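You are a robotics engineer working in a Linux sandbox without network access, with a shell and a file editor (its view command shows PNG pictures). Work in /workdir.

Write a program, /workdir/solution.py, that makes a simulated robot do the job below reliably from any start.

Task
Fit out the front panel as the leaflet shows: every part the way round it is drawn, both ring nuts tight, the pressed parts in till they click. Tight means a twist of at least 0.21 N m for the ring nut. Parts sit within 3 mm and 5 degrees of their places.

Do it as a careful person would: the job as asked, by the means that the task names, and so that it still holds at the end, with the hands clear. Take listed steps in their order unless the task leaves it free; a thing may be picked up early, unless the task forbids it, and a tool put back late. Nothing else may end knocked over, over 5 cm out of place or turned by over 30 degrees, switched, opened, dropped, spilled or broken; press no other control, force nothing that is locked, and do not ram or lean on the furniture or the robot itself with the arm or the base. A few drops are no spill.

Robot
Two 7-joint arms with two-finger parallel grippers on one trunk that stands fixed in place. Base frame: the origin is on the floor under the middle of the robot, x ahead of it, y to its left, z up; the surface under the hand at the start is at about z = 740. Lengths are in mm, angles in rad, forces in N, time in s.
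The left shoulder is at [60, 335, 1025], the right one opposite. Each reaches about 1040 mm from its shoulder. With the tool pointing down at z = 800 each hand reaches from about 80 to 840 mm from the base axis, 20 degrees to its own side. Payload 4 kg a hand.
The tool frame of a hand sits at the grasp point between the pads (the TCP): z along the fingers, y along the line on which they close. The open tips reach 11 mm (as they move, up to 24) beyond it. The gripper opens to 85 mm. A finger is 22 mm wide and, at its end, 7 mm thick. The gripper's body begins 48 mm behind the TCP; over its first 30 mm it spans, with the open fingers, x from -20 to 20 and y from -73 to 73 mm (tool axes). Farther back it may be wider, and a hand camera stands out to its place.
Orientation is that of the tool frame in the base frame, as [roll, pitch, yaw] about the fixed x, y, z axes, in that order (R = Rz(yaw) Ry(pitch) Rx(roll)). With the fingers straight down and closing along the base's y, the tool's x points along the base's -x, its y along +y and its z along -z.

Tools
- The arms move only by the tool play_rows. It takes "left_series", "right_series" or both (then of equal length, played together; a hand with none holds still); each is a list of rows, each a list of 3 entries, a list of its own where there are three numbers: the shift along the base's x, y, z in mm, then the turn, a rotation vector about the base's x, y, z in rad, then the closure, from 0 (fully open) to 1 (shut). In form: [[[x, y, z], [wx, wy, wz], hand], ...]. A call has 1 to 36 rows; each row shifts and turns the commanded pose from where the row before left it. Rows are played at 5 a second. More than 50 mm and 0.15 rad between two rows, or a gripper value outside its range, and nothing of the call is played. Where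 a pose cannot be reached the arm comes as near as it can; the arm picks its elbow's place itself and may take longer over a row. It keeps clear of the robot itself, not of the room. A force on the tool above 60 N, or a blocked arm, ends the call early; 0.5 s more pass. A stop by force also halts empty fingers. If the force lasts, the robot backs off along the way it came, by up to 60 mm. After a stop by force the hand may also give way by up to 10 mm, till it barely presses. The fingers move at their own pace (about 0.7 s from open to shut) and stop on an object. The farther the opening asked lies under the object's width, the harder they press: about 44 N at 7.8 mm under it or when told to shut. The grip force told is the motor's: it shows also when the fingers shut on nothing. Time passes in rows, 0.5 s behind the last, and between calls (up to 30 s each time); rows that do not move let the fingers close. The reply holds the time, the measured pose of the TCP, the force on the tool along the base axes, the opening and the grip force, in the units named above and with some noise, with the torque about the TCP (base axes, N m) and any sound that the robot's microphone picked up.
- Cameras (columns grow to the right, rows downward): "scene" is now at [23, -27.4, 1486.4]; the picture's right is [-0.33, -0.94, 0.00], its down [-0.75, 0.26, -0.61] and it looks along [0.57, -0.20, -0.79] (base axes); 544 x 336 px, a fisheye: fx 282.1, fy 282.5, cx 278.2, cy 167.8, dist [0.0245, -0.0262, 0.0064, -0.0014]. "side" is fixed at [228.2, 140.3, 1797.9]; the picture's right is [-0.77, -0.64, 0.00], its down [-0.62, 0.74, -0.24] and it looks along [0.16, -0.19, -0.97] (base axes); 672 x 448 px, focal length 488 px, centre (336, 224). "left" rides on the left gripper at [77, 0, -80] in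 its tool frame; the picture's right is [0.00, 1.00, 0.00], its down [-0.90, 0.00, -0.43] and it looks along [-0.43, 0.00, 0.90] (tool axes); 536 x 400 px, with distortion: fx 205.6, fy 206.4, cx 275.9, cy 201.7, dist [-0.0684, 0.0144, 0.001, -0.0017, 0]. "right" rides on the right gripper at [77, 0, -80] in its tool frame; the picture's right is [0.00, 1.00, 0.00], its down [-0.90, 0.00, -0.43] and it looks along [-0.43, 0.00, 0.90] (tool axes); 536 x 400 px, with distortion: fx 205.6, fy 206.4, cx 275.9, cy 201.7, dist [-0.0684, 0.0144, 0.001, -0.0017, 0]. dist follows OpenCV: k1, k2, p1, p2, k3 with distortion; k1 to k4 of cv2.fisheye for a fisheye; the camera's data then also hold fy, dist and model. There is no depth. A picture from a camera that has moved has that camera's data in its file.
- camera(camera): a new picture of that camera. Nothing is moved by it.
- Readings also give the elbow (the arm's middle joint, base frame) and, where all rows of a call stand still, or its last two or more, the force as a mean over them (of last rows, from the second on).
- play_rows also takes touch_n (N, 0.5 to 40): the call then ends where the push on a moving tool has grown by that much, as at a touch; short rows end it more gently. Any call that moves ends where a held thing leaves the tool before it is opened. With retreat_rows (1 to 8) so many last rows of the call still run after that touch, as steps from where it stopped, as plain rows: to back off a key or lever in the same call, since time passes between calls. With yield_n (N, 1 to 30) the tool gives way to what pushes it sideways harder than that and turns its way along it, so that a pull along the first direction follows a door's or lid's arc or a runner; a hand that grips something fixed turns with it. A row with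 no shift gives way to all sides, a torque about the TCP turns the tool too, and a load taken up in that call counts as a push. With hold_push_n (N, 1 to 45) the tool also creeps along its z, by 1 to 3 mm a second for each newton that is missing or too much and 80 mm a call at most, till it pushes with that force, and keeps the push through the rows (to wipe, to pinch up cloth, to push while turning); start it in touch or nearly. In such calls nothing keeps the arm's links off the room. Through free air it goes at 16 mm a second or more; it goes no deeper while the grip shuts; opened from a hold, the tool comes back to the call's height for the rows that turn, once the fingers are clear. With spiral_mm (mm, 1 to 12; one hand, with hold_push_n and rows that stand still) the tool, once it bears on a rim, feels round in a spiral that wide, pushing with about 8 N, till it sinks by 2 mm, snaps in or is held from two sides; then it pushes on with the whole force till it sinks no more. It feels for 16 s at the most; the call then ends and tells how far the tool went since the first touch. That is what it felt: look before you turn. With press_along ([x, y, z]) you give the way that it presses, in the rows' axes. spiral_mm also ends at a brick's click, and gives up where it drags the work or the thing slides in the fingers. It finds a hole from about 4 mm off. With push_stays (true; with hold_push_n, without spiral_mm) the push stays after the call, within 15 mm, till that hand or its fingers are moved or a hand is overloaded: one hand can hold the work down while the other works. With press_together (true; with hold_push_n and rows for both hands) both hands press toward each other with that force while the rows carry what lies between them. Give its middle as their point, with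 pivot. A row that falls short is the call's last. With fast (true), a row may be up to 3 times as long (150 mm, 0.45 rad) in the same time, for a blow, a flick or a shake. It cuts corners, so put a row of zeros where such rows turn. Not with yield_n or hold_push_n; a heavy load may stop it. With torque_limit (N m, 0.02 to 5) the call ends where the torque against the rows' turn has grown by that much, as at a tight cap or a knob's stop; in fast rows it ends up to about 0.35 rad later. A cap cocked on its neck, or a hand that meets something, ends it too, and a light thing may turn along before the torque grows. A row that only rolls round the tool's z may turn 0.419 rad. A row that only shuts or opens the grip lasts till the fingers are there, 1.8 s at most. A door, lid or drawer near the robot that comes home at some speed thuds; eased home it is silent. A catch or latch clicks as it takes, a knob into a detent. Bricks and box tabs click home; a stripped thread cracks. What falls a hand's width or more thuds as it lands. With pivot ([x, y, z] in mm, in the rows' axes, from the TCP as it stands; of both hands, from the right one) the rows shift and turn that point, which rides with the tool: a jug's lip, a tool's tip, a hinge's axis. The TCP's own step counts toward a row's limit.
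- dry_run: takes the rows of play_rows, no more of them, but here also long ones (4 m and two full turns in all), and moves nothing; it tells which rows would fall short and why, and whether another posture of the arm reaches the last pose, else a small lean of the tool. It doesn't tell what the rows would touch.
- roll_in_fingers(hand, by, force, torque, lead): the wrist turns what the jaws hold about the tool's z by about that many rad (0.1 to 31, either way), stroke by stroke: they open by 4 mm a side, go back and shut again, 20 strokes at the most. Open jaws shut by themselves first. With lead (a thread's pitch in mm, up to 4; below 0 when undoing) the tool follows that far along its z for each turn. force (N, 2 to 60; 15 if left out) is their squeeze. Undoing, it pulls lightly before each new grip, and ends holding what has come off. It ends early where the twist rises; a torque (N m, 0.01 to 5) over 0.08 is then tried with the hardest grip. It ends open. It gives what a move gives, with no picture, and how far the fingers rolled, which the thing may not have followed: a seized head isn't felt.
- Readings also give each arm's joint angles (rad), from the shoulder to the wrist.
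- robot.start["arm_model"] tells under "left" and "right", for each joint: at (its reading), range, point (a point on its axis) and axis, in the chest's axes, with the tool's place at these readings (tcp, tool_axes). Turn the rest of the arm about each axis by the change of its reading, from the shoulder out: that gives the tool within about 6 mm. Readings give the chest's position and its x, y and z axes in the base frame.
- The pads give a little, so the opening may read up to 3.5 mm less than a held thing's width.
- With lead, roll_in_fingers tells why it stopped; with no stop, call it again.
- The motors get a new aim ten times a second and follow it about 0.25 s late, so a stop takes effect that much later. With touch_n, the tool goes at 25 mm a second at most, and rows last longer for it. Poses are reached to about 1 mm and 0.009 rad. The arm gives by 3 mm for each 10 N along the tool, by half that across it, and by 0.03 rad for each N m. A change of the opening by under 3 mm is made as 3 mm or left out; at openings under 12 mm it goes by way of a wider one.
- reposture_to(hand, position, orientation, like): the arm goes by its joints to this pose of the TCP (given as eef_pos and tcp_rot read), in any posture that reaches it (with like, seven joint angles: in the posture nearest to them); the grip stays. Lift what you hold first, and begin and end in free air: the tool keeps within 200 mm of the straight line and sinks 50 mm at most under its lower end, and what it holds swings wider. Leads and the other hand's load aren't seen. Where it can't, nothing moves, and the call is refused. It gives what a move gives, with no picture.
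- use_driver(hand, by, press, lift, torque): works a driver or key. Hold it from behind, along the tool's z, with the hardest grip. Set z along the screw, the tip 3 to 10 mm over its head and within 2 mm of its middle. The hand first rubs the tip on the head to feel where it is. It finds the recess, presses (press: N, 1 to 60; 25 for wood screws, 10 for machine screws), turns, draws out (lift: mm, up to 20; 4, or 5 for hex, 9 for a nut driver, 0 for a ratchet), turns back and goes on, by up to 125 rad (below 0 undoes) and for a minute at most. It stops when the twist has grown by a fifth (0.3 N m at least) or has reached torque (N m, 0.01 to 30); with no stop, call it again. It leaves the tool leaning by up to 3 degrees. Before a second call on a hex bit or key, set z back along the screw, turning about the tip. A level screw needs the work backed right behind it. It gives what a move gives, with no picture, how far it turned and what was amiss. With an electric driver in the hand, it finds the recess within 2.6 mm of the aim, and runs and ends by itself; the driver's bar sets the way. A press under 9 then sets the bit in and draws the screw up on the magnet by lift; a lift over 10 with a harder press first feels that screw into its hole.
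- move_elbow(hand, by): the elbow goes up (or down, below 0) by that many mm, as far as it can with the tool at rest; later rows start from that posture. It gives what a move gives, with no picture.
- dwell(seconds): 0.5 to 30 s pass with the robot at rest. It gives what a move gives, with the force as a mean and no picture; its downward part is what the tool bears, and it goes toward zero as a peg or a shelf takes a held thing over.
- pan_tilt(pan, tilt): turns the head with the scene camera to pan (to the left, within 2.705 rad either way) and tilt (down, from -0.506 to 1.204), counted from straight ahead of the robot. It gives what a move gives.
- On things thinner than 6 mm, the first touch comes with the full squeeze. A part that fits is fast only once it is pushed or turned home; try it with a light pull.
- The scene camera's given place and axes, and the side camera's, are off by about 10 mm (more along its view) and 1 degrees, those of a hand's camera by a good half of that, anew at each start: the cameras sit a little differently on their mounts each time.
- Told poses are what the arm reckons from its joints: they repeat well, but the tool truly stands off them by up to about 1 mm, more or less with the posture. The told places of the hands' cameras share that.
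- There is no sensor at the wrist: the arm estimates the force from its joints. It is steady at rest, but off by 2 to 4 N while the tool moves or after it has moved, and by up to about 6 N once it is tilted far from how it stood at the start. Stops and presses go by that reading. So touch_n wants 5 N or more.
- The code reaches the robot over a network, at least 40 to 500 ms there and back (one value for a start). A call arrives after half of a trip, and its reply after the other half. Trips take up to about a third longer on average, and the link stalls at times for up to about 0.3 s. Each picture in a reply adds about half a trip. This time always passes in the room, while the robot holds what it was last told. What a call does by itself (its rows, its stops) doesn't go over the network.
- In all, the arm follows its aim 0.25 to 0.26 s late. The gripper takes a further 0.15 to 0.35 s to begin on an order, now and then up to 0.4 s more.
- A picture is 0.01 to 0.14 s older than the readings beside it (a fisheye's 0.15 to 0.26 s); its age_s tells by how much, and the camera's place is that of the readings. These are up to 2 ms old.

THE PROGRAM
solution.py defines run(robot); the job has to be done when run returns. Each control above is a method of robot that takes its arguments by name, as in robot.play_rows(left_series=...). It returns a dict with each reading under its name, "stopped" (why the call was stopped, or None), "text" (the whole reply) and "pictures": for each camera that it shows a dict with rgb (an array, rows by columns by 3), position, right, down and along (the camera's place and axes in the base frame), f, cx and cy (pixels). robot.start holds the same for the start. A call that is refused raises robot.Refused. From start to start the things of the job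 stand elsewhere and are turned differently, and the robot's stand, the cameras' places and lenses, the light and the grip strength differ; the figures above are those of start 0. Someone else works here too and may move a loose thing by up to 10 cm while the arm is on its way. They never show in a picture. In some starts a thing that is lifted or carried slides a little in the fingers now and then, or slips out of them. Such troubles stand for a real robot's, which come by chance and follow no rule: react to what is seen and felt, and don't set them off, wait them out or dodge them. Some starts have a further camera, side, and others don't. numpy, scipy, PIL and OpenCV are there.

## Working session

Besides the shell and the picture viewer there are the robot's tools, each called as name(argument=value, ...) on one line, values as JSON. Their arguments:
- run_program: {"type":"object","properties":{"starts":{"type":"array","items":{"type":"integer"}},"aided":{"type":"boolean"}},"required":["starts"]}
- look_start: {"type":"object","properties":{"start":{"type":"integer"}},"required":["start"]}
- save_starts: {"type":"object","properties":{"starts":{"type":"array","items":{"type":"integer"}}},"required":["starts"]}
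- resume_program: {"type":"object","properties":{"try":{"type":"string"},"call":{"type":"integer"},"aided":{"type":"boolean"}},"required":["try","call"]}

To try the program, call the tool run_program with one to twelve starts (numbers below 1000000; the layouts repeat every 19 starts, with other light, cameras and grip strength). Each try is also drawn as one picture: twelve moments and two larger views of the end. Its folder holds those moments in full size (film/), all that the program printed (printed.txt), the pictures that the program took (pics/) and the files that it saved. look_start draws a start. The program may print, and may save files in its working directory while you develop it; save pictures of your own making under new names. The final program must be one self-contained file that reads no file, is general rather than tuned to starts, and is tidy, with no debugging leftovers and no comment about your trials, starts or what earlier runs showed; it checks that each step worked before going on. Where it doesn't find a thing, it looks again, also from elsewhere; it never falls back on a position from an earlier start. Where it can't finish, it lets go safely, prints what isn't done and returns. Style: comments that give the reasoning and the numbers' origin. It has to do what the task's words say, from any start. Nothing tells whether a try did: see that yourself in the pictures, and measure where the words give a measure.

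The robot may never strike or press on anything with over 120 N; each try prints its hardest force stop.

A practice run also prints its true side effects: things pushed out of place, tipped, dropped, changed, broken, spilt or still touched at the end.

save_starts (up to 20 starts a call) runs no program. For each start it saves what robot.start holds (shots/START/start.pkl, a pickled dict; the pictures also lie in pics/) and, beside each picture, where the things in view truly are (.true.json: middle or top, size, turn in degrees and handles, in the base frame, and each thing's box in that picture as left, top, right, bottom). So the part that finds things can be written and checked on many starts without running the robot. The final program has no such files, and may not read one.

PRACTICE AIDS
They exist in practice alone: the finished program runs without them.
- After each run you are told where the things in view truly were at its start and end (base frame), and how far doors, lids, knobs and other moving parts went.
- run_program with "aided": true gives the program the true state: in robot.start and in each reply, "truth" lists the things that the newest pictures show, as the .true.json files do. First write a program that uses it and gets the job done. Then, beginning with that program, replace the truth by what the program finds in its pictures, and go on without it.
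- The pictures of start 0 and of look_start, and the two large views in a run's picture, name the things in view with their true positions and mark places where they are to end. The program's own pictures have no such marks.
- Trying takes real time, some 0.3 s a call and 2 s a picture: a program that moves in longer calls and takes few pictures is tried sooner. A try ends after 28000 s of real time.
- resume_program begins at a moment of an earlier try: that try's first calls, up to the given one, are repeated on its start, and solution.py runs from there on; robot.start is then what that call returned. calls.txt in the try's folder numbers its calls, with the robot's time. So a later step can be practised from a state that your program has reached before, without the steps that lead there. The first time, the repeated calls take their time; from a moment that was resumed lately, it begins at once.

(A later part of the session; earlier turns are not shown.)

View /workdir/v/a.png

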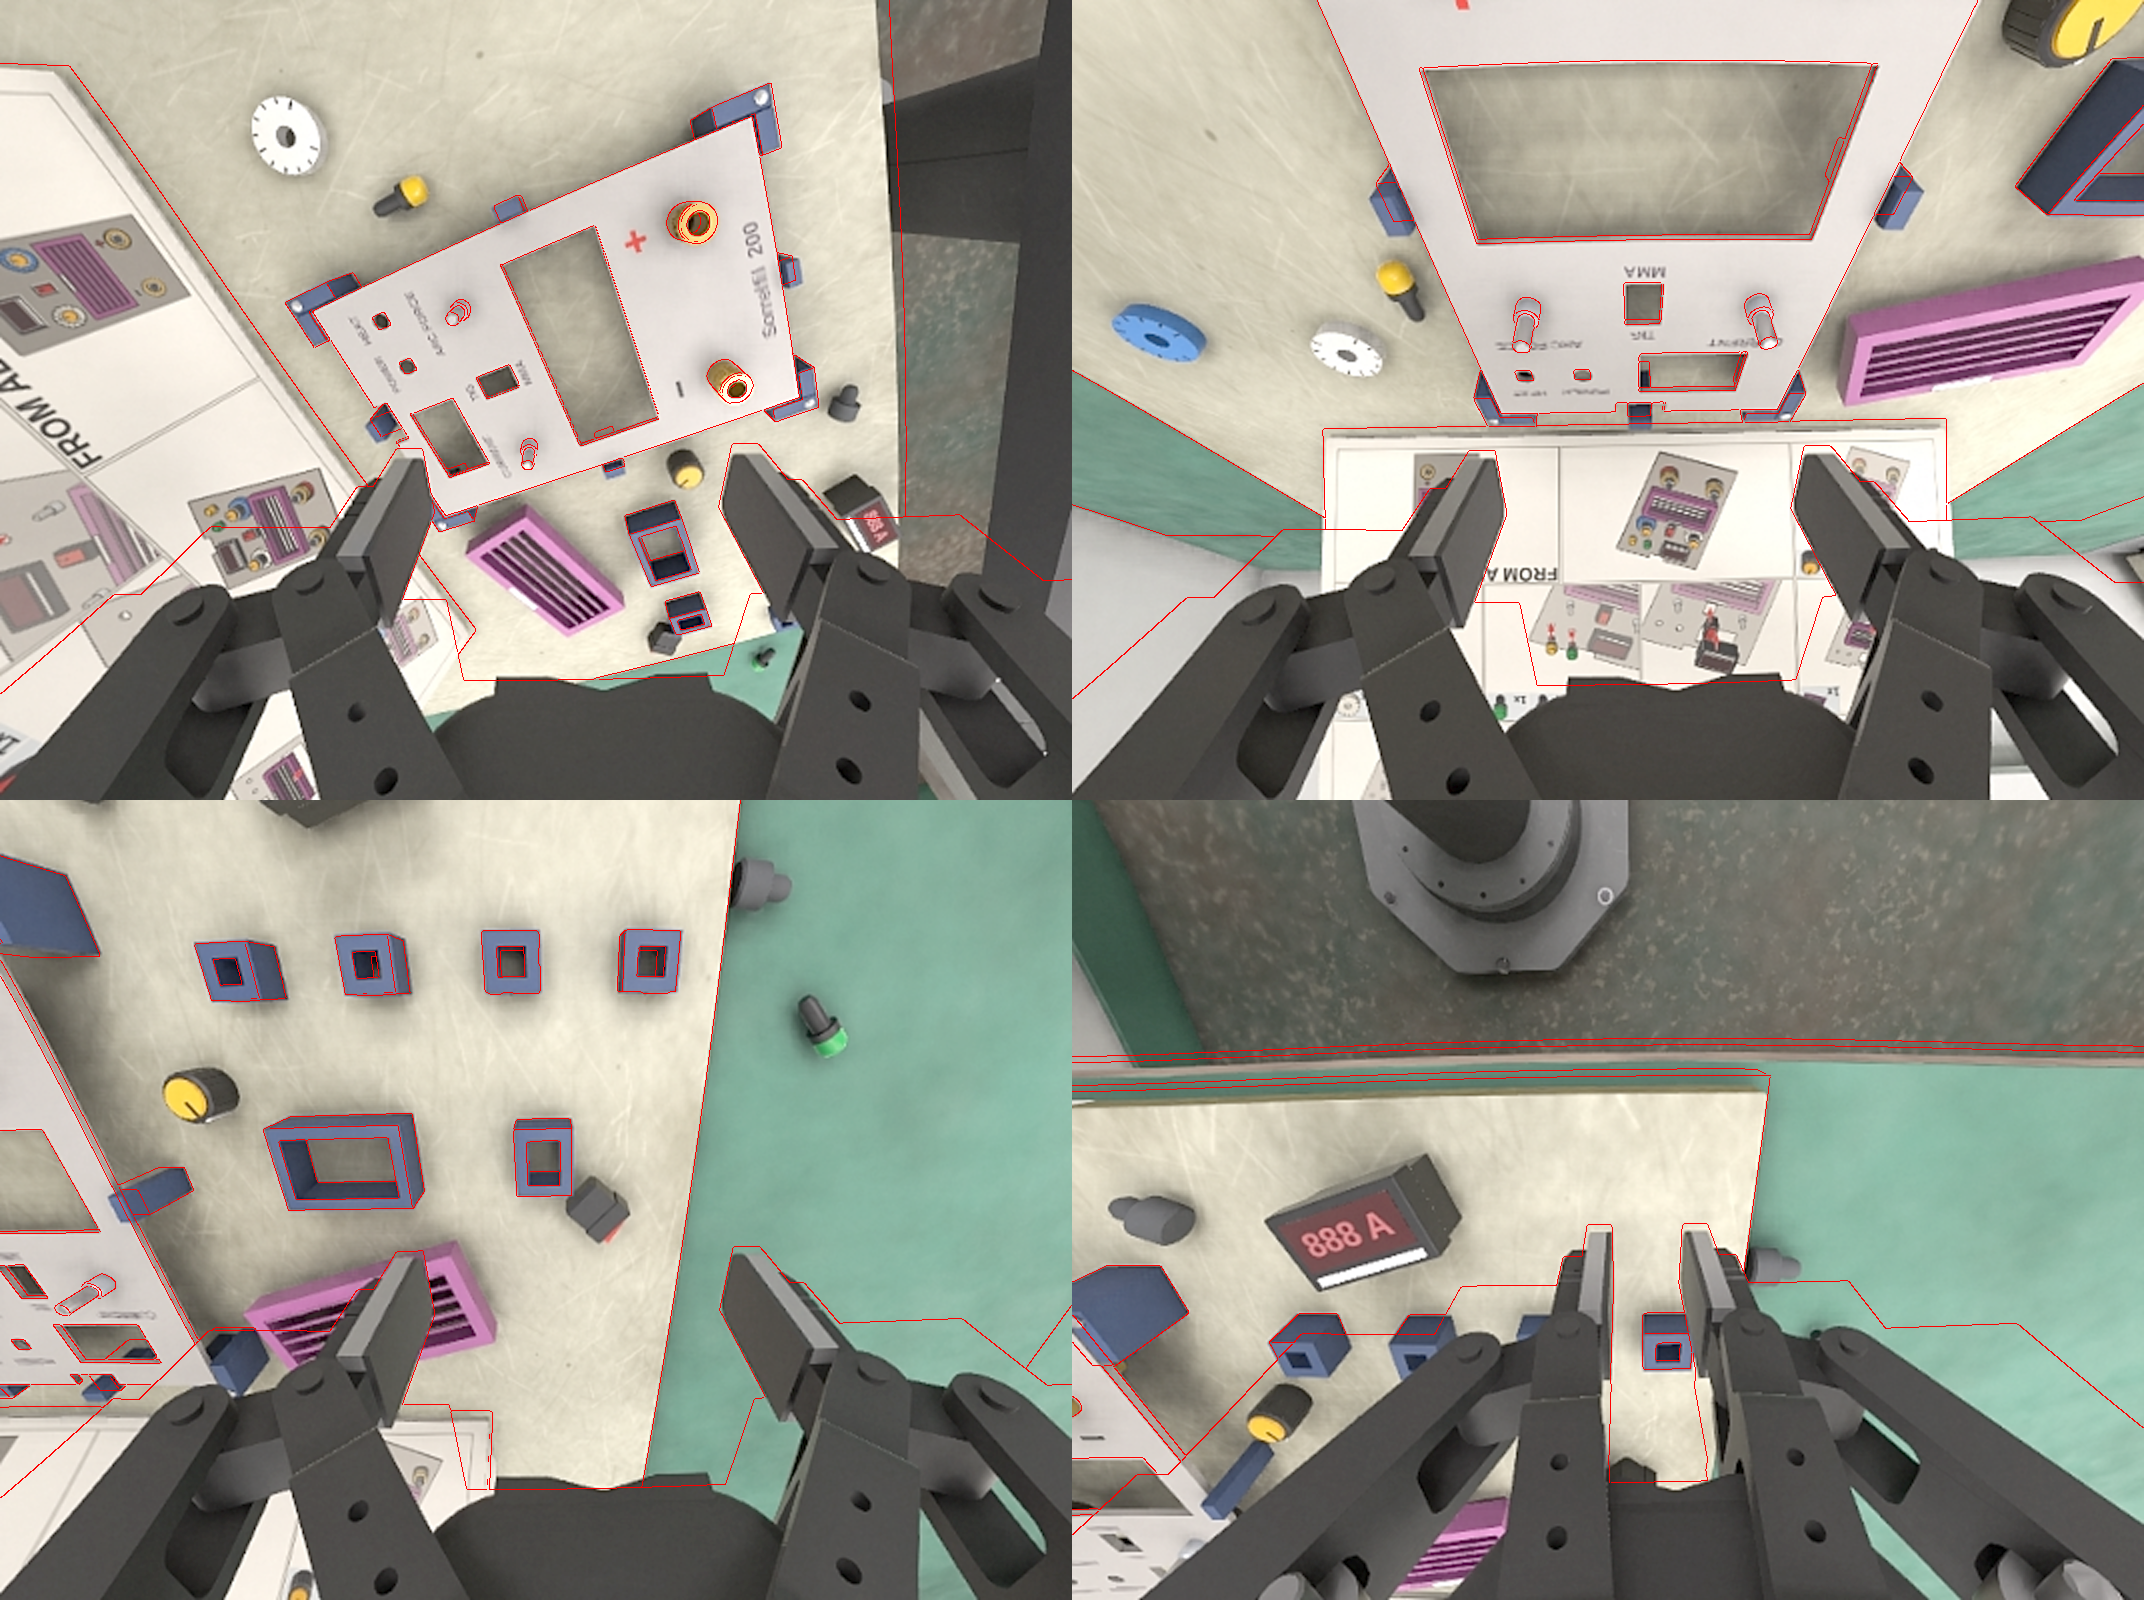

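```bash
cd /workdir; ls; ls dev src runs shots; cat src/a_geometry.py src/b_shapes.py
```

```text
__pycache__
dev
mkx.sh
pics
runs
shots
solution.py
src
start0
up.py
v
dev:
ba.py
ba0.pkl
base.py
camlib.py
dims.py
kin.py
log.py
models0.py
t1.py
t2.py
t3.py
t4.py
t5.py
t6.py
x1.py
x2.py
x3.py
x4.py
xarm.py

runs:
002_start8
003_start0
004_start0
005_start0
006_start0
007_start0
008_start0
009_start0
010_start0

shots:
0
1
10
11
12
13
14
15
16
17
18
19
2
3
4
5
6
7
8
9

src:
a_geometry.py
b_shapes.py
c_models.py
import itertools

import cv2
import numpy as np
from scipy.ndimage import gaussian_filter1d, map_coordinates
from scipy.optimize import least_squares
from scipy.spatial.transform import Rotation

# --------------------------------------------------------------------------
# Frames. Poses are 4 x 4 matrices in mm. Planning is done in the bench frame:
# origin on the board under the plate's middle, x toward the leaflet, z up.
# --------------------------------------------------------------------------
X, Y, Z = np.eye(3)
DEG = np.pi / 180


def turn(vector):
    return cv2.Rodrigues(np.array(vector, float))[0]


def turn_of(matrix):
    return Rotation.from_matrix(matrix[:3, :3]).as_rotvec()


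def pose(place=(0, 0, 0), axes=np.eye(3)):
    result = np.eye(4)
    result[:3, :3], result[:3, 3] = axes, place
    return result


def spun(vector):
    return pose(axes=turn(vector))


def inverse(frame):
    return pose(-frame[:3, 3] @ frame[:3, :3], frame[:3, :3].T)


def apply(frame, points):
    return np.asarray(points, float) @ frame[:3, :3].T + frame[:3, 3]


def nudged(frame, step, about):
    """The frame shifted by step[:3] and turned by step[3:] about a point."""
    return pose(about + step[:3]) @ spun(step[3:]) @ pose(-about) @ frame


def raised(frame, height):
    return pose(Z * height) @ frame


def length(vector):
    return float(np.linalg.norm(vector))


def unit(vector):
    return vector / np.linalg.norm(vector, axis=-1, keepdims=True)


def angle_between(a, b):
    return float(np.arccos(np.clip(unit(a) @ unit(b), -1, 1)))


def wrapped(angle):
    return (angle + np.pi) % (2 * np.pi) - np.pi


def heading(vector):
    return float(np.arctan2(vector[1], vector[0]))


def corners(low, high):
    return np.array(list(itertools.product(*zip(low, high))), float)


def blurred(image, sigma):
    return cv2.GaussianBlur(image, (0, 0), sigma, borderType=cv2.BORDER_REPLICATE)


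# --------------------------------------------------------------------------
# Shapes, drawn by casting rays. A part is found by making its drawing agree
# with the camera's picture, which works alike for every way it may lie.
# --------------------------------------------------------------------------
# RGB of upward faces in hand-camera pictures, scaled to a board of this colour.
COLOURS = dict(
    unknown=(110, 110, 110), board=(170, 163, 140), table=(70, 112, 92),
    plate=(180, 175, 170), jig=(62, 78, 120), steel=(150, 148, 148),
    shade=(85, 82, 68), hole=(25, 24, 22), ink=(20, 18, 16),
    black=(48, 47, 47), grey=(68, 68, 71), white=(225, 222, 218),
    red=(190, 45, 38), blue=(50, 105, 195), brass=(170, 135, 55),
    green=(50, 175, 75), yellow=(215, 165, 20), orange=(240, 170, 35),
    magenta=(165, 75, 145), display=(100, 35, 38), slats=(85, 35, 72))
PAINT = {name: index for index, name in enumerate(COLOURS)}
PALETTE = np.array(list(COLOURS.values()), np.float32)
FAR = 1e6


class Block:
    """A box, turned by `turned` about its middle, with a chamfered foot."""

    def __init__(self, paint, low, high, turned=(0, 0, 0), chamfer=None):
        low, high = np.minimum(low, high), np.maximum(low, high)
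        half = (high - low) / 2
        normals, offsets = [*np.eye(3), *-np.eye(3)], [*half, *half]
        points = corners(-half, half)
        if chamfer:
            inward, upward = chamfer
            for side in (X, -X, Y, -Y):
                normals.append(unit(side * upward - Z * inward))
                offsets.append(normals[-1] @ (side * (half - inward) - Z * half))
            points = np.vstack([corners(-half + Z * upward, half),
                                corners(-half + (X + Y) * inward, half - (X + Y) * inward)])
        frame = pose((low + high) / 2, turn(turned))
        self.paint = PAINT[paint]
        self.normals = np.array(normals) @ frame[:3, :3].T
        self.offsets = offsets + self.normals @ frame[:3, 3]
        self.points = apply(frame, points)

    def holds(self, points):
        return (self.normals @ points.T <= self.offsets[:, None]).all(0)

    def cast(self, eye, rays):
        """Per ray: the distance to the surface, its normal there and its paint."""
        slope = self.normals.astype(np.float32) @ rays.T + np.float32(1e-9)
        reach = (self.offsets - self.normals @ eye).astype(np.float32)[:, None] / slope
        entries = np.where(slope < 0, reach, 0)
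        depth = entries.max(0)
        hit = np.flatnonzero((depth > 0) & (depth < np.where(slope > 0, reach, FAR).min(0)))
        return hit, depth[hit], self.normals[entries[:, hit].argmax(0)], self.paint


class Lathe:
    """A body of revolution. Its profile of (radius, z) runs outward along the
    bottom and then up; a name among the points sets the paint from there on."""

    def __init__(self, *profile):
        self.segments, last = [], None
        for entry in profile:
            if isinstance(entry, str):
                paint = PAINT[entry]
                continue
            if last is not None:
                self.segments.append((*last, *entry, paint))
            last = entry
        self.table = np.array(self.segments, float)
        around = np.arange(24) * 15 * DEG
        self.points = np.array([(r * np.cos(a), r * np.sin(a), z)
                                for r, z in self.table[:, 2:4] for a in around])

    def cast(self, eye, rays):
        ex, ey, ez = map(float, eye)
        dx, dy, dz = np.ascontiguousarray(rays.T)
        a, b, c = dx * dx + dy * dy, ex * dx + ey * dy, ex * ex + ey * ey
        depth, which = np.full(len(rays), FAR, np.float32), np.zeros(len(rays), int)
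        with np.errstate(all="ignore"):
            for index, (r0, z0, r1, z1, _) in enumerate(self.segments):
                if z0 == z1:
                    t = (z0 - ez) / dz
                    square = (a * t + 2 * b) * t + c
                    on = (square - r0 * r0) * (square - r1 * r1) <= 0
                else:
                    k = (r1 - r0) / (z1 - z0)
                    r = r0 + k * (ez - z0)
                    qa, qb = a - k * k * dz * dz, b - k * r * dz
                    root = np.sqrt(qb * qb - qa * (c - r * r))
                    t = (-qb - root if z1 > z0 else root - qb) / qa
                    on = abs(ez - (z0 + z1) / 2 + t * dz) <= abs(z1 - z0) / 2
                on &= (t > 0) & (t < depth)
                depth[on], which[on] = t[on], index
        hit = np.flatnonzero(depth < FAR)
        r0, z0, r1, z1, paint = self.table[which[hit]].T
        outward = unit(eye[:2] + rays[hit, :2] * depth[hit, None] + 1e-9)
        return hit, depth[hit], unit(np.c_[outward * (z1 - z0)[:, None], r0 - r1]), paint


class Shape:
    """Solids, and marks: blocks that only paint the surface lying inside them."""

    def __init__(self, *solids, marks=()):
        self.solids, self.marks = solids, marks
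        self.points = np.vstack([solid.points for solid in solids])
        self.low, self.high = self.points.min(0), self.points.max(0)
        self.middle = (self.low + self.high) / 2
        self.radius = np.linalg.norm(self.points - self.middle, axis=1).max()


class Drawing:
    """What each ray meets first: its depth, its paint and how far it faces up."""

    def __init__(self, eye, rays, things=()):
        self.eye, self.size = eye, rays.shape[:-1]
        self.rays = rays.reshape(-1, 3).astype(np.float32)
        self.depth = np.full(len(self.rays), FAR, np.float32)
        self.paint = np.zeros(len(self.rays), int)
        self.up = np.ones(len(self.rays), np.float32)
        for shape, frame in things:
            self.add(shape, frame)

    def add(self, shape, frame):
        towards = apply(frame, shape.middle) - self.eye
        near = np.arange(len(self.rays))
        if length(towards) > shape.radius:
            limit = np.sqrt(towards @ towards - shape.radius ** 2)
            near = np.flatnonzero(self.rays @ towards >= limit)
        if not len(near):
            return
        eye = apply(inverse(frame), self.eye)
        rays = self.rays[near] @ frame[:3, :3].astype(np.float32)
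        depth, paint, up = self.depth[near], self.paint[near], self.up[near]
        for solid in shape.solids:
            hit, reach, normals, paints = solid.cast(eye, rays)
            first = reach < depth[hit]
            hit = hit[first]
            depth[hit], up[hit] = reach[first], np.maximum(normals[first] @ frame[2, :3], 0)
            paint[hit] = np.broadcast_to(paints, first.shape)[first]
        own = np.flatnonzero(depth < self.depth[near])
        points = eye + rays[own] * depth[own, None]
        for mark in shape.marks:
            paint[own[mark.holds(points)]] = mark.paint
        self.depth[near], self.paint[near], self.up[near] = depth, paint, up

    def colours(self):
        # The room is lit from above: upright faces show 55 % of a top's brightness.
        return (PALETTE[self.paint] * (0.55 + 0.45 * self.up[:, None])).reshape(*self.size, 3)
```

```bash
cd /workdir; cat src/c_models.py; cat dev/camlib.py dev/kin.py dev/log.py
```

```text
# --------------------------------------------------------------------------
# The bench and the parts. Sizes are measured from hand-camera pictures. A
# part's frame lies in its foot, and has the bench's axes once it is fitted.
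# --------------------------------------------------------------------------
TABLE, PLATE, SOCKET_TOP = -15.0, 28.0, 48.0  # heights over the board
# Cut-outs of the plate as (x, y, half length, half width).
LOUVRE_WINDOW, METER_WINDOW, SWITCH_WINDOW = (
    (-10, 0, 23.4, 53.4), (80, 22, 13.4, 22.9), (40, 0, 9.9, 6.8))


def box(paint, half_x, half_y, low, high, at=(0, 0), **options):
    return Block(paint, (at[0] - half_x, at[1] - half_y, low),
                 (at[0] + half_x, at[1] + half_y, high), **options)


def walls(paint, half_x, half_y, wall, low, high):
    return ([Block(paint, (s * half_x, -half_y - wall, low),
                   (s * (half_x + wall), half_y + wall, high)) for s in (1, -1)]
            + [Block(paint, (-half_x, s * half_y, low),
                     (half_x, s * (half_y + wall), high)) for s in (1, -1)])


def fixed_things():
    table = Shape(Block("table", (-198, -620, -45), (450, 600, TABLE)),
                  Block("board", (-190, -320, TABLE), (370, 320, 0)))
    # The leaflet leans back at 55 degrees from its foot at x = 168.
    leaflet = Shape(Block("unknown", (0, -212, -6), (325, 212, 0)))
    things = [(table, pose()), (leaflet, pose((166, 0, 0), turn(-Y * 55 * DEG)))]
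    # The plate in strips along x, each either whole or beside a cut-out.
    strips, start = [], -110
    for x, y, half_x, half_y in (LOUVRE_WINDOW, SWITCH_WINDOW, METER_WINDOW, (106, 0, 4, 12)):
        strips += [Block("plate", (start, -70, PLATE - 2.5), (x - half_x, 70, PLATE))]
        strips += [Block("plate", (x - half_x, y + s * half_y, PLATE - 2.5),
                         (x + half_x, s * 70, PLATE)) for s in (1, -1)]
        start = x + half_x
    holes = [box("hole", 3.6, 3.6, PLATE - 1, PLATE + 1, (80, y)) for y in (-26, -52)]
    things.append((Shape(*strips, marks=holes), pose()))
    socket = Shape(Lathe("brass", (0, 0), (8, 0), (8, 19), (7.3, 20), (4.8, 20),
                         "hole", (4.8, 8), (0, 8)))
    shaft = Shape(Lathe("steel", (0, 0), (4.5, 0), (4.5, 7), (3, 7), (3, 20), (0, 20)))
    for s in (1, -1):
        things += [(socket, pose((-72, s * 40, PLATE))), (shaft, pose((40, s * 42, PLATE))),
                   (Shape(box("jig", 7, 6, 0, PLATE - 2.5)), pose((s * 111, 0, 0))),
                   (Shape(box("jig", 6, 7, 0, PLATE - 2.5)), pose((0, s * 71, 0)))]
        for t in (1, -1):
            things.append((Shape(Block("jig", (s * 94, t * 70.5, 0), (s * 119, t * 79, 30)),
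                                 Block("jig", (s * 110.5, t * 54, 0), (s * 119, t * 79, 30)),
                                 Block("jig", (s * 94, t * 54, 0), (s * 111, t * 71, 25))),
                           pose()))
    # The holders left of the plate: place, half the pocket, height.
    for x, y, half_x, half_y, high in ((-10, 165, 13.4, 22.9, 19), (-10, 250, 9.9, 6.8, 16),
                                       (-85, 140, 4.1, 4.1, 17), (-85, 190, 4.1, 4.1, 17),
                                       (-85, 240, 4.8, 4.8, 12), (-85, 290, 4.8, 4.8, 12)):
        pocket = box("hole" if high > 4 * half_y else "shade", half_x, half_y, 0, 0.1)
        things.append((Shape(pocket, *walls("jig", half_x, half_y, 5, 0, high)), pose((x, y, 0))))
    return things


class Kind:
    """A sort of part.

    head: the heights between which it is widest, and so is gripped.
    entry: how far it goes from meeting its hole or pin until it rests there.
    keyed: whether its turn about its own axis matters.
    press: the opening and height at which fingertips press it home, if so.
    rests: the directions in the part that can point up when it lies loose.
    """

    def __init__(self, name, shape, head, entry, keyed=False, press=None, rests=(Z, -Z, X)):
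        self.name, self.shape, self.head, self.entry = name, shape, head, entry
        self.keyed, self.press = keyed, press
        self.rests = [unit(np.array(up, float)) for up in rests]
        self.round = isinstance(shape.solids[0], Lathe)
        self.half = -shape.low[:2]

    def resting(self, up, yaw, spot):
        """Its pose with `up` pointing up and its middle over a spot on a surface."""
        ahead = unit(np.cross(up, X if abs(up[0]) < 0.7 else Y))
        axes = turn(Z * yaw) @ np.array([ahead, np.cross(up, ahead), up])
        height = ((self.shape.middle - self.shape.points) @ up).max()
        return pose(spot + Z * height - axes @ self.shape.middle, axes)


def ring(paint, inner, outer, high, marks=()):
    return Shape(Lathe(paint, (inner, 0), (outer, 0), (outer, high), (inner, high), (inner, 0)),
                 marks=marks)


def scale_ring(paint):
    # Eleven ticks 27 degrees apart; the middle and end ones are longer.
    ticks = []
    for index in range(-5, 6):
        half, angle = (1.9 if index % 5 == 0 else 1.2), index * 27 * DEG
        ticks.append(box("ink", half, 0.45, 7.9, 8.1, turned=Z * angle,
                         at=(15.6 - half) * np.array([np.cos(angle), np.sin(angle)])))
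    return Kind(f"{paint} scale ring", ring(paint, 4.8, 16, 8, ticks), (0, 8), 19,
                keyed=True, press=(15, 8))


def lamp(paint):
    shape = Shape(Lathe("black", (0, 0), (2.6, 0), (3.7, 2.7), (3.7, 15), (6.5, 15), (6.5, 19),
                        paint, (6.4, 24.8), (5.1, 27.2), (3.5, 28), (0, 28)))
    return Kind(f"{paint} lamp", shape, (15, 26), 14, press=(0, 28))


BLACK_RING, RED_RING = (
    Kind(f"{paint} insulating ring", ring(paint, 8.5, 15, 9), (0, 9), 20, rests=(Z, X))
    for paint in ("black", "red"))
NUT = Kind("ring nut", ring("brass", 8.5, 14, 10), (0, 10), 7, rests=(Z, X))
CAP = Kind("dust cap", Shape(Lathe("grey", (0, 0), (3.3, 0), (4.5, 2.5), (4.5, 10), (8, 10),
                                   (8, 21), (0, 21))), (10, 21), 9, press=(0, 21))
LOUVRE = Kind("vent louvre",
              Shape(*walls("magenta", 21, 51, 7, 8, 20), box("slats", 23, 53, 0, 17),
                    marks=[box("white", 2.3, 14, 19.9, 20.1, (24.7, 0))]),
              (8, 20), 7, keyed=True, press=(42, 20), rests=(Z, -Z, X, -X))
SWITCH = Kind("rocker switch",
              Shape(box("black", 9.5, 6.4, 0, 14, chamfer=(1.2, 2.5)),
                    box("black", 10.5, 7.3, 14, 23),
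                    box("red", 8.2, 5, 20, 25.1, turned=-Y * 0.2),
                    marks=[box("white", 2.5, 0.8, 25, 28, (3.8, 0))]),
              (14, 23), 13, keyed=True, press=(11, 23),
              rests=(Z, (-0.17, 0, -1), (0, 1, 0.08), (0, -1, 0.08), (1, 0, 0.08), (-1, 0, 0.08)))
METER = Kind("current meter",
             Shape(box("black", 13, 22.5, 0, 17, chamfer=(1.2, 2.5)),
                   box("black", 14.4, 24, 17, 27),
                   marks=[box("white", 1.6, 20, 26.9, 27.1, (-11.4, 0)),
                          box("display", 9.3, 20, 26.9, 27.1, (1.3, 0))]),
             (17, 27), 16, keyed=True, press=(0, 27),
             rests=(Z, -Z, (1, 0, 0.1), (-1, 0, 0.1), (0, 1, 0.1), (0, -1, 0.1)))
GREEN_LAMP, YELLOW_LAMP = lamp("green"), lamp("yellow")
WHITE_SCALE, BLUE_SCALE = scale_ring("white"), scale_ring("blue")
KNOB = Kind("pointer knob",
            Shape(Lathe("hole", (0, 0), (3.2, 0), "black", (10.2, 0), (10.2, 17), (8.1, 17),
                        (8.1, 17.8), "orange", (0, 17.8)),
                  box("white", 0.8, 0.9, 1, 16.5, (9.9, 0)),
                  marks=[box("ink", 3.6, 0.6, 17.7, 17.9, (4.9, 0))]),
            (0, 17), 11, keyed=True, press=(0, 17))

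# The leaflet's steps in their order, with the place of each part's foot.
STEPS = [(BLACK_RING, (-72, 40, 28)), (RED_RING, (-72, -40, 28)),
         (NUT, (-72, 40, 37)), (NUT, (-72, -40, 37)),
         (CAP, (-72, 40, 38)), (CAP, (-72, -40, 38)),
         (LOUVRE, (-10, 0, 20)), (SWITCH, (40, 0, 14)), (METER, (80, 22, 11)),
         (GREEN_LAMP, (80, -26, 13)), (YELLOW_LAMP, (80, -52, 13)),
         (WHITE_SCALE, (40, 42, 28)), (BLUE_SCALE, (40, -42, 28)),
         (KNOB, (40, 42, 36)), (KNOB, (40, -42, 36))]


def tip_reach(opening):
    """How far the fingertips stand beyond the TCP: they swing on 55 mm links."""
    return np.sqrt(55 ** 2 - ((opening - 13) / 2) ** 2) - 30.6


def gripper_shape(opening):
    """The hand in its tool frame: pads first, then knuckles, body, camera and wrist."""
    tip, gap = tip_reach(opening), opening / 2
    pads = [Block("unknown", (-11, s * gap, tip - 38), (11, s * (gap + 7.5), tip)) for s in (1, -1)]
    rest = []
    for s in (1, -1):
        rest += [Block("unknown", (-9, s * gap, tip - 40), (9, s * (gap + 13), tip - 14)),
                 Block("unknown", (-16, s * gap, tip - 60), (16, s * (gap + 32), tip - 36)),
                 Block("unknown", (-20, s * min(gap, 22), -80), (20, s * (gap * 0.3 + 61), tip - 55))]
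    rest += [Block("unknown", (-39, -45, -330), (39, 45, -66)),
             Block("unknown", (-56, -25, -118), (-39, 25, -74)),
             Block("unknown", (39, -22, -112), (97, 22, -81)),
             Block("unknown", (39, -48, -175), (78, 48, -140))]
    return Shape(*pads, *rest)
import numpy as np, cv2, pickle, glob
from scipy.spatial.transform import Rotation as Rot
def axes(p):
    M=np.array([p['right'],p['down'],p['along']],float).T
    u,_,v=np.linalg.svd(M); return u@v
class Cam:
    def __init__(s,p,corr=np.zeros(6)):
        s.p=p; s.rgb=p['rgb']; s.R0=axes(p); s.t0=np.array(p['position'],float); s.set(corr)
        s.f=np.array([p['f'],p.get('fy',p['f'])]); s.c=np.array([p['cx'],p['cy']]); s.d=np.array(p.get('dist',np.zeros(5))); s.model=p.get('model','radial')
    def set(s,corr):
        s.R=s.R0@Rot.from_rotvec(corr[3:6]).as_matrix(); s.t=s.t0+s.R0@corr[:3]
    def proj(s,X):
        q=(np.asarray(X,float)-s.t)@s.R
        x=q[...,0]/q[...,2]; y=q[...,1]/q[...,2]; r2=x*x+y*y
        if s.model=='fisheye':
            r=np.sqrt(r2)+1e-12; th=np.arctan(r); k=s.d; g=th*(1+k[0]*th**2+k[1]*th**4+k[2]*th**6+k[3]*th**8)/r
            u,v=x*g,y*g
        else:
            k1,k2,p1,p2,k3=s.d; g=1+r2*(k1+r2*(k2+r2*k3))
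            u=x*g+2*p1*x*y+p2*(r2+2*x*x); v=y*g+p1*(r2+2*y*y)+2*p2*x*y
        return np.stack([u,v],-1)*s.f+s.c
    def ray(s,uv):
        K=np.array([[s.f[0],0,s.c[0]],[0,s.f[1],s.c[1]],[0,0,1]]); uv=np.asarray(uv,float).reshape(-1,1,2)
        n=cv2.fisheye.undistortPoints(uv,K,s.d) if s.model=='fisheye' else cv2.undistortPointsIter(uv,K,s.d,None,None,(3,50,1e-9))
        n=n.reshape(-1,2); return np.c_[n,np.ones(len(n))]@s.R.T
    def hit(s,uv,z):
        d=s.ray(uv); return s.t+d*((z-s.t[2])/d[:,2])[:,None]
    def ortho(s,c,hx,hy,z,ppm):
        xs=c[0]+hx-(np.arange(int(2*hx*ppm))+.5)/ppm; ys=c[1]+hy-(np.arange(int(2*hy*ppm))+.5)/ppm
        X=np.stack(np.broadcast_arrays(xs[:,None],ys[None,:],z),-1)
        uv=s.proj(X).astype('f4'); return cv2.remap(s.rgb,uv[...,0],uv[...,1],cv2.INTER_CUBIC)
def load(f): return pickle.load(open(f,'rb'))
def save(f,rgb): cv2.imwrite(f,np.ascontiguousarray(rgb[:,:,::-1]))
def readlog(run):
    f=open(run+'/log.pkl','rb'); out=[]
    while True:
        try: out.append(pickle.load(f))
        except EOFError: return out
import numpy as np
from scipy.spatial.transform import Rotation as Rot
def rotv(w):
    a=np.linalg.norm(w)
    if a<1e-12: return np.eye(3)
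    x,y,z=np.asarray(w)/a; K=np.array([[0,-z,y],[z,0,-x],[-y,x,0]])
    return np.eye(3)+np.sin(a)*K+(1-np.cos(a))*K@K
class Kin:
    def __init__(s,start,h):
        m=start['arm_model'][h]; A=np.array(start['chest axes']).T; o=np.array(start['chest position'])
        s.at=np.array(m['at']); s.lo,s.hi=np.array(m['range']).T
        s.pt=np.array(m['point'])@A.T+o; s.ax=np.array(m['axis'])@A.T; s.ax/=np.linalg.norm(s.ax,axis=1)[:,None]
        s.tcp=A@m['tcp']+o; s.R=Rot.from_matrix(A@np.array(m['tool_axes']).T).as_matrix()
    def fk(s,q):
        R=np.eye(3); t=np.zeros(3); P=[];A=[]
        for i in range(7):
            P.append(R@s.pt[i]+t); A.append(R@s.ax[i])
            Q=rotv(s.ax[i]*(q[i]-s.at[i])); t=t+R@(s.pt[i]-Q@s.pt[i]); R=R@Q
        return R@s.tcp+t,R@s.R,np.array(P),np.array(A)
    def step(s,q,p,R,W=np.ones(7),n=3,lam=1e-2):
        for _ in range(n):
            t,Q,P,A=s.fk(q)
            J=np.vstack([np.cross(A,t-P).T/1000,A.T])*W
            e=np.r_[(p-t)/1000,Rot.from_matrix(R@Q.T).as_rotvec()]
            q=q+W*(J.T@np.linalg.solve(J@J.T+lam**2*np.eye(6),e))
        return q
import pickle as _pk, time as _time
class Logged:
    def __init__(s,robot):
        s._r=robot; s.start=robot.start; s.Refused=robot.Refused; s._f=open('log.pkl','wb'); s._n=0
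        _pk.dump(('start',{},robot.start),s._f); s._f.flush()
    def __getattr__(s,name):
        def call(**k):
            try: rep=getattr(s._r,name)(**k)
            except s._r.Refused as e:
                print('REFUSED',name,e); raise
            s._n+=1
            _pk.dump((name,k,rep),s._f); s._f.flush()
            return rep
        return call
```

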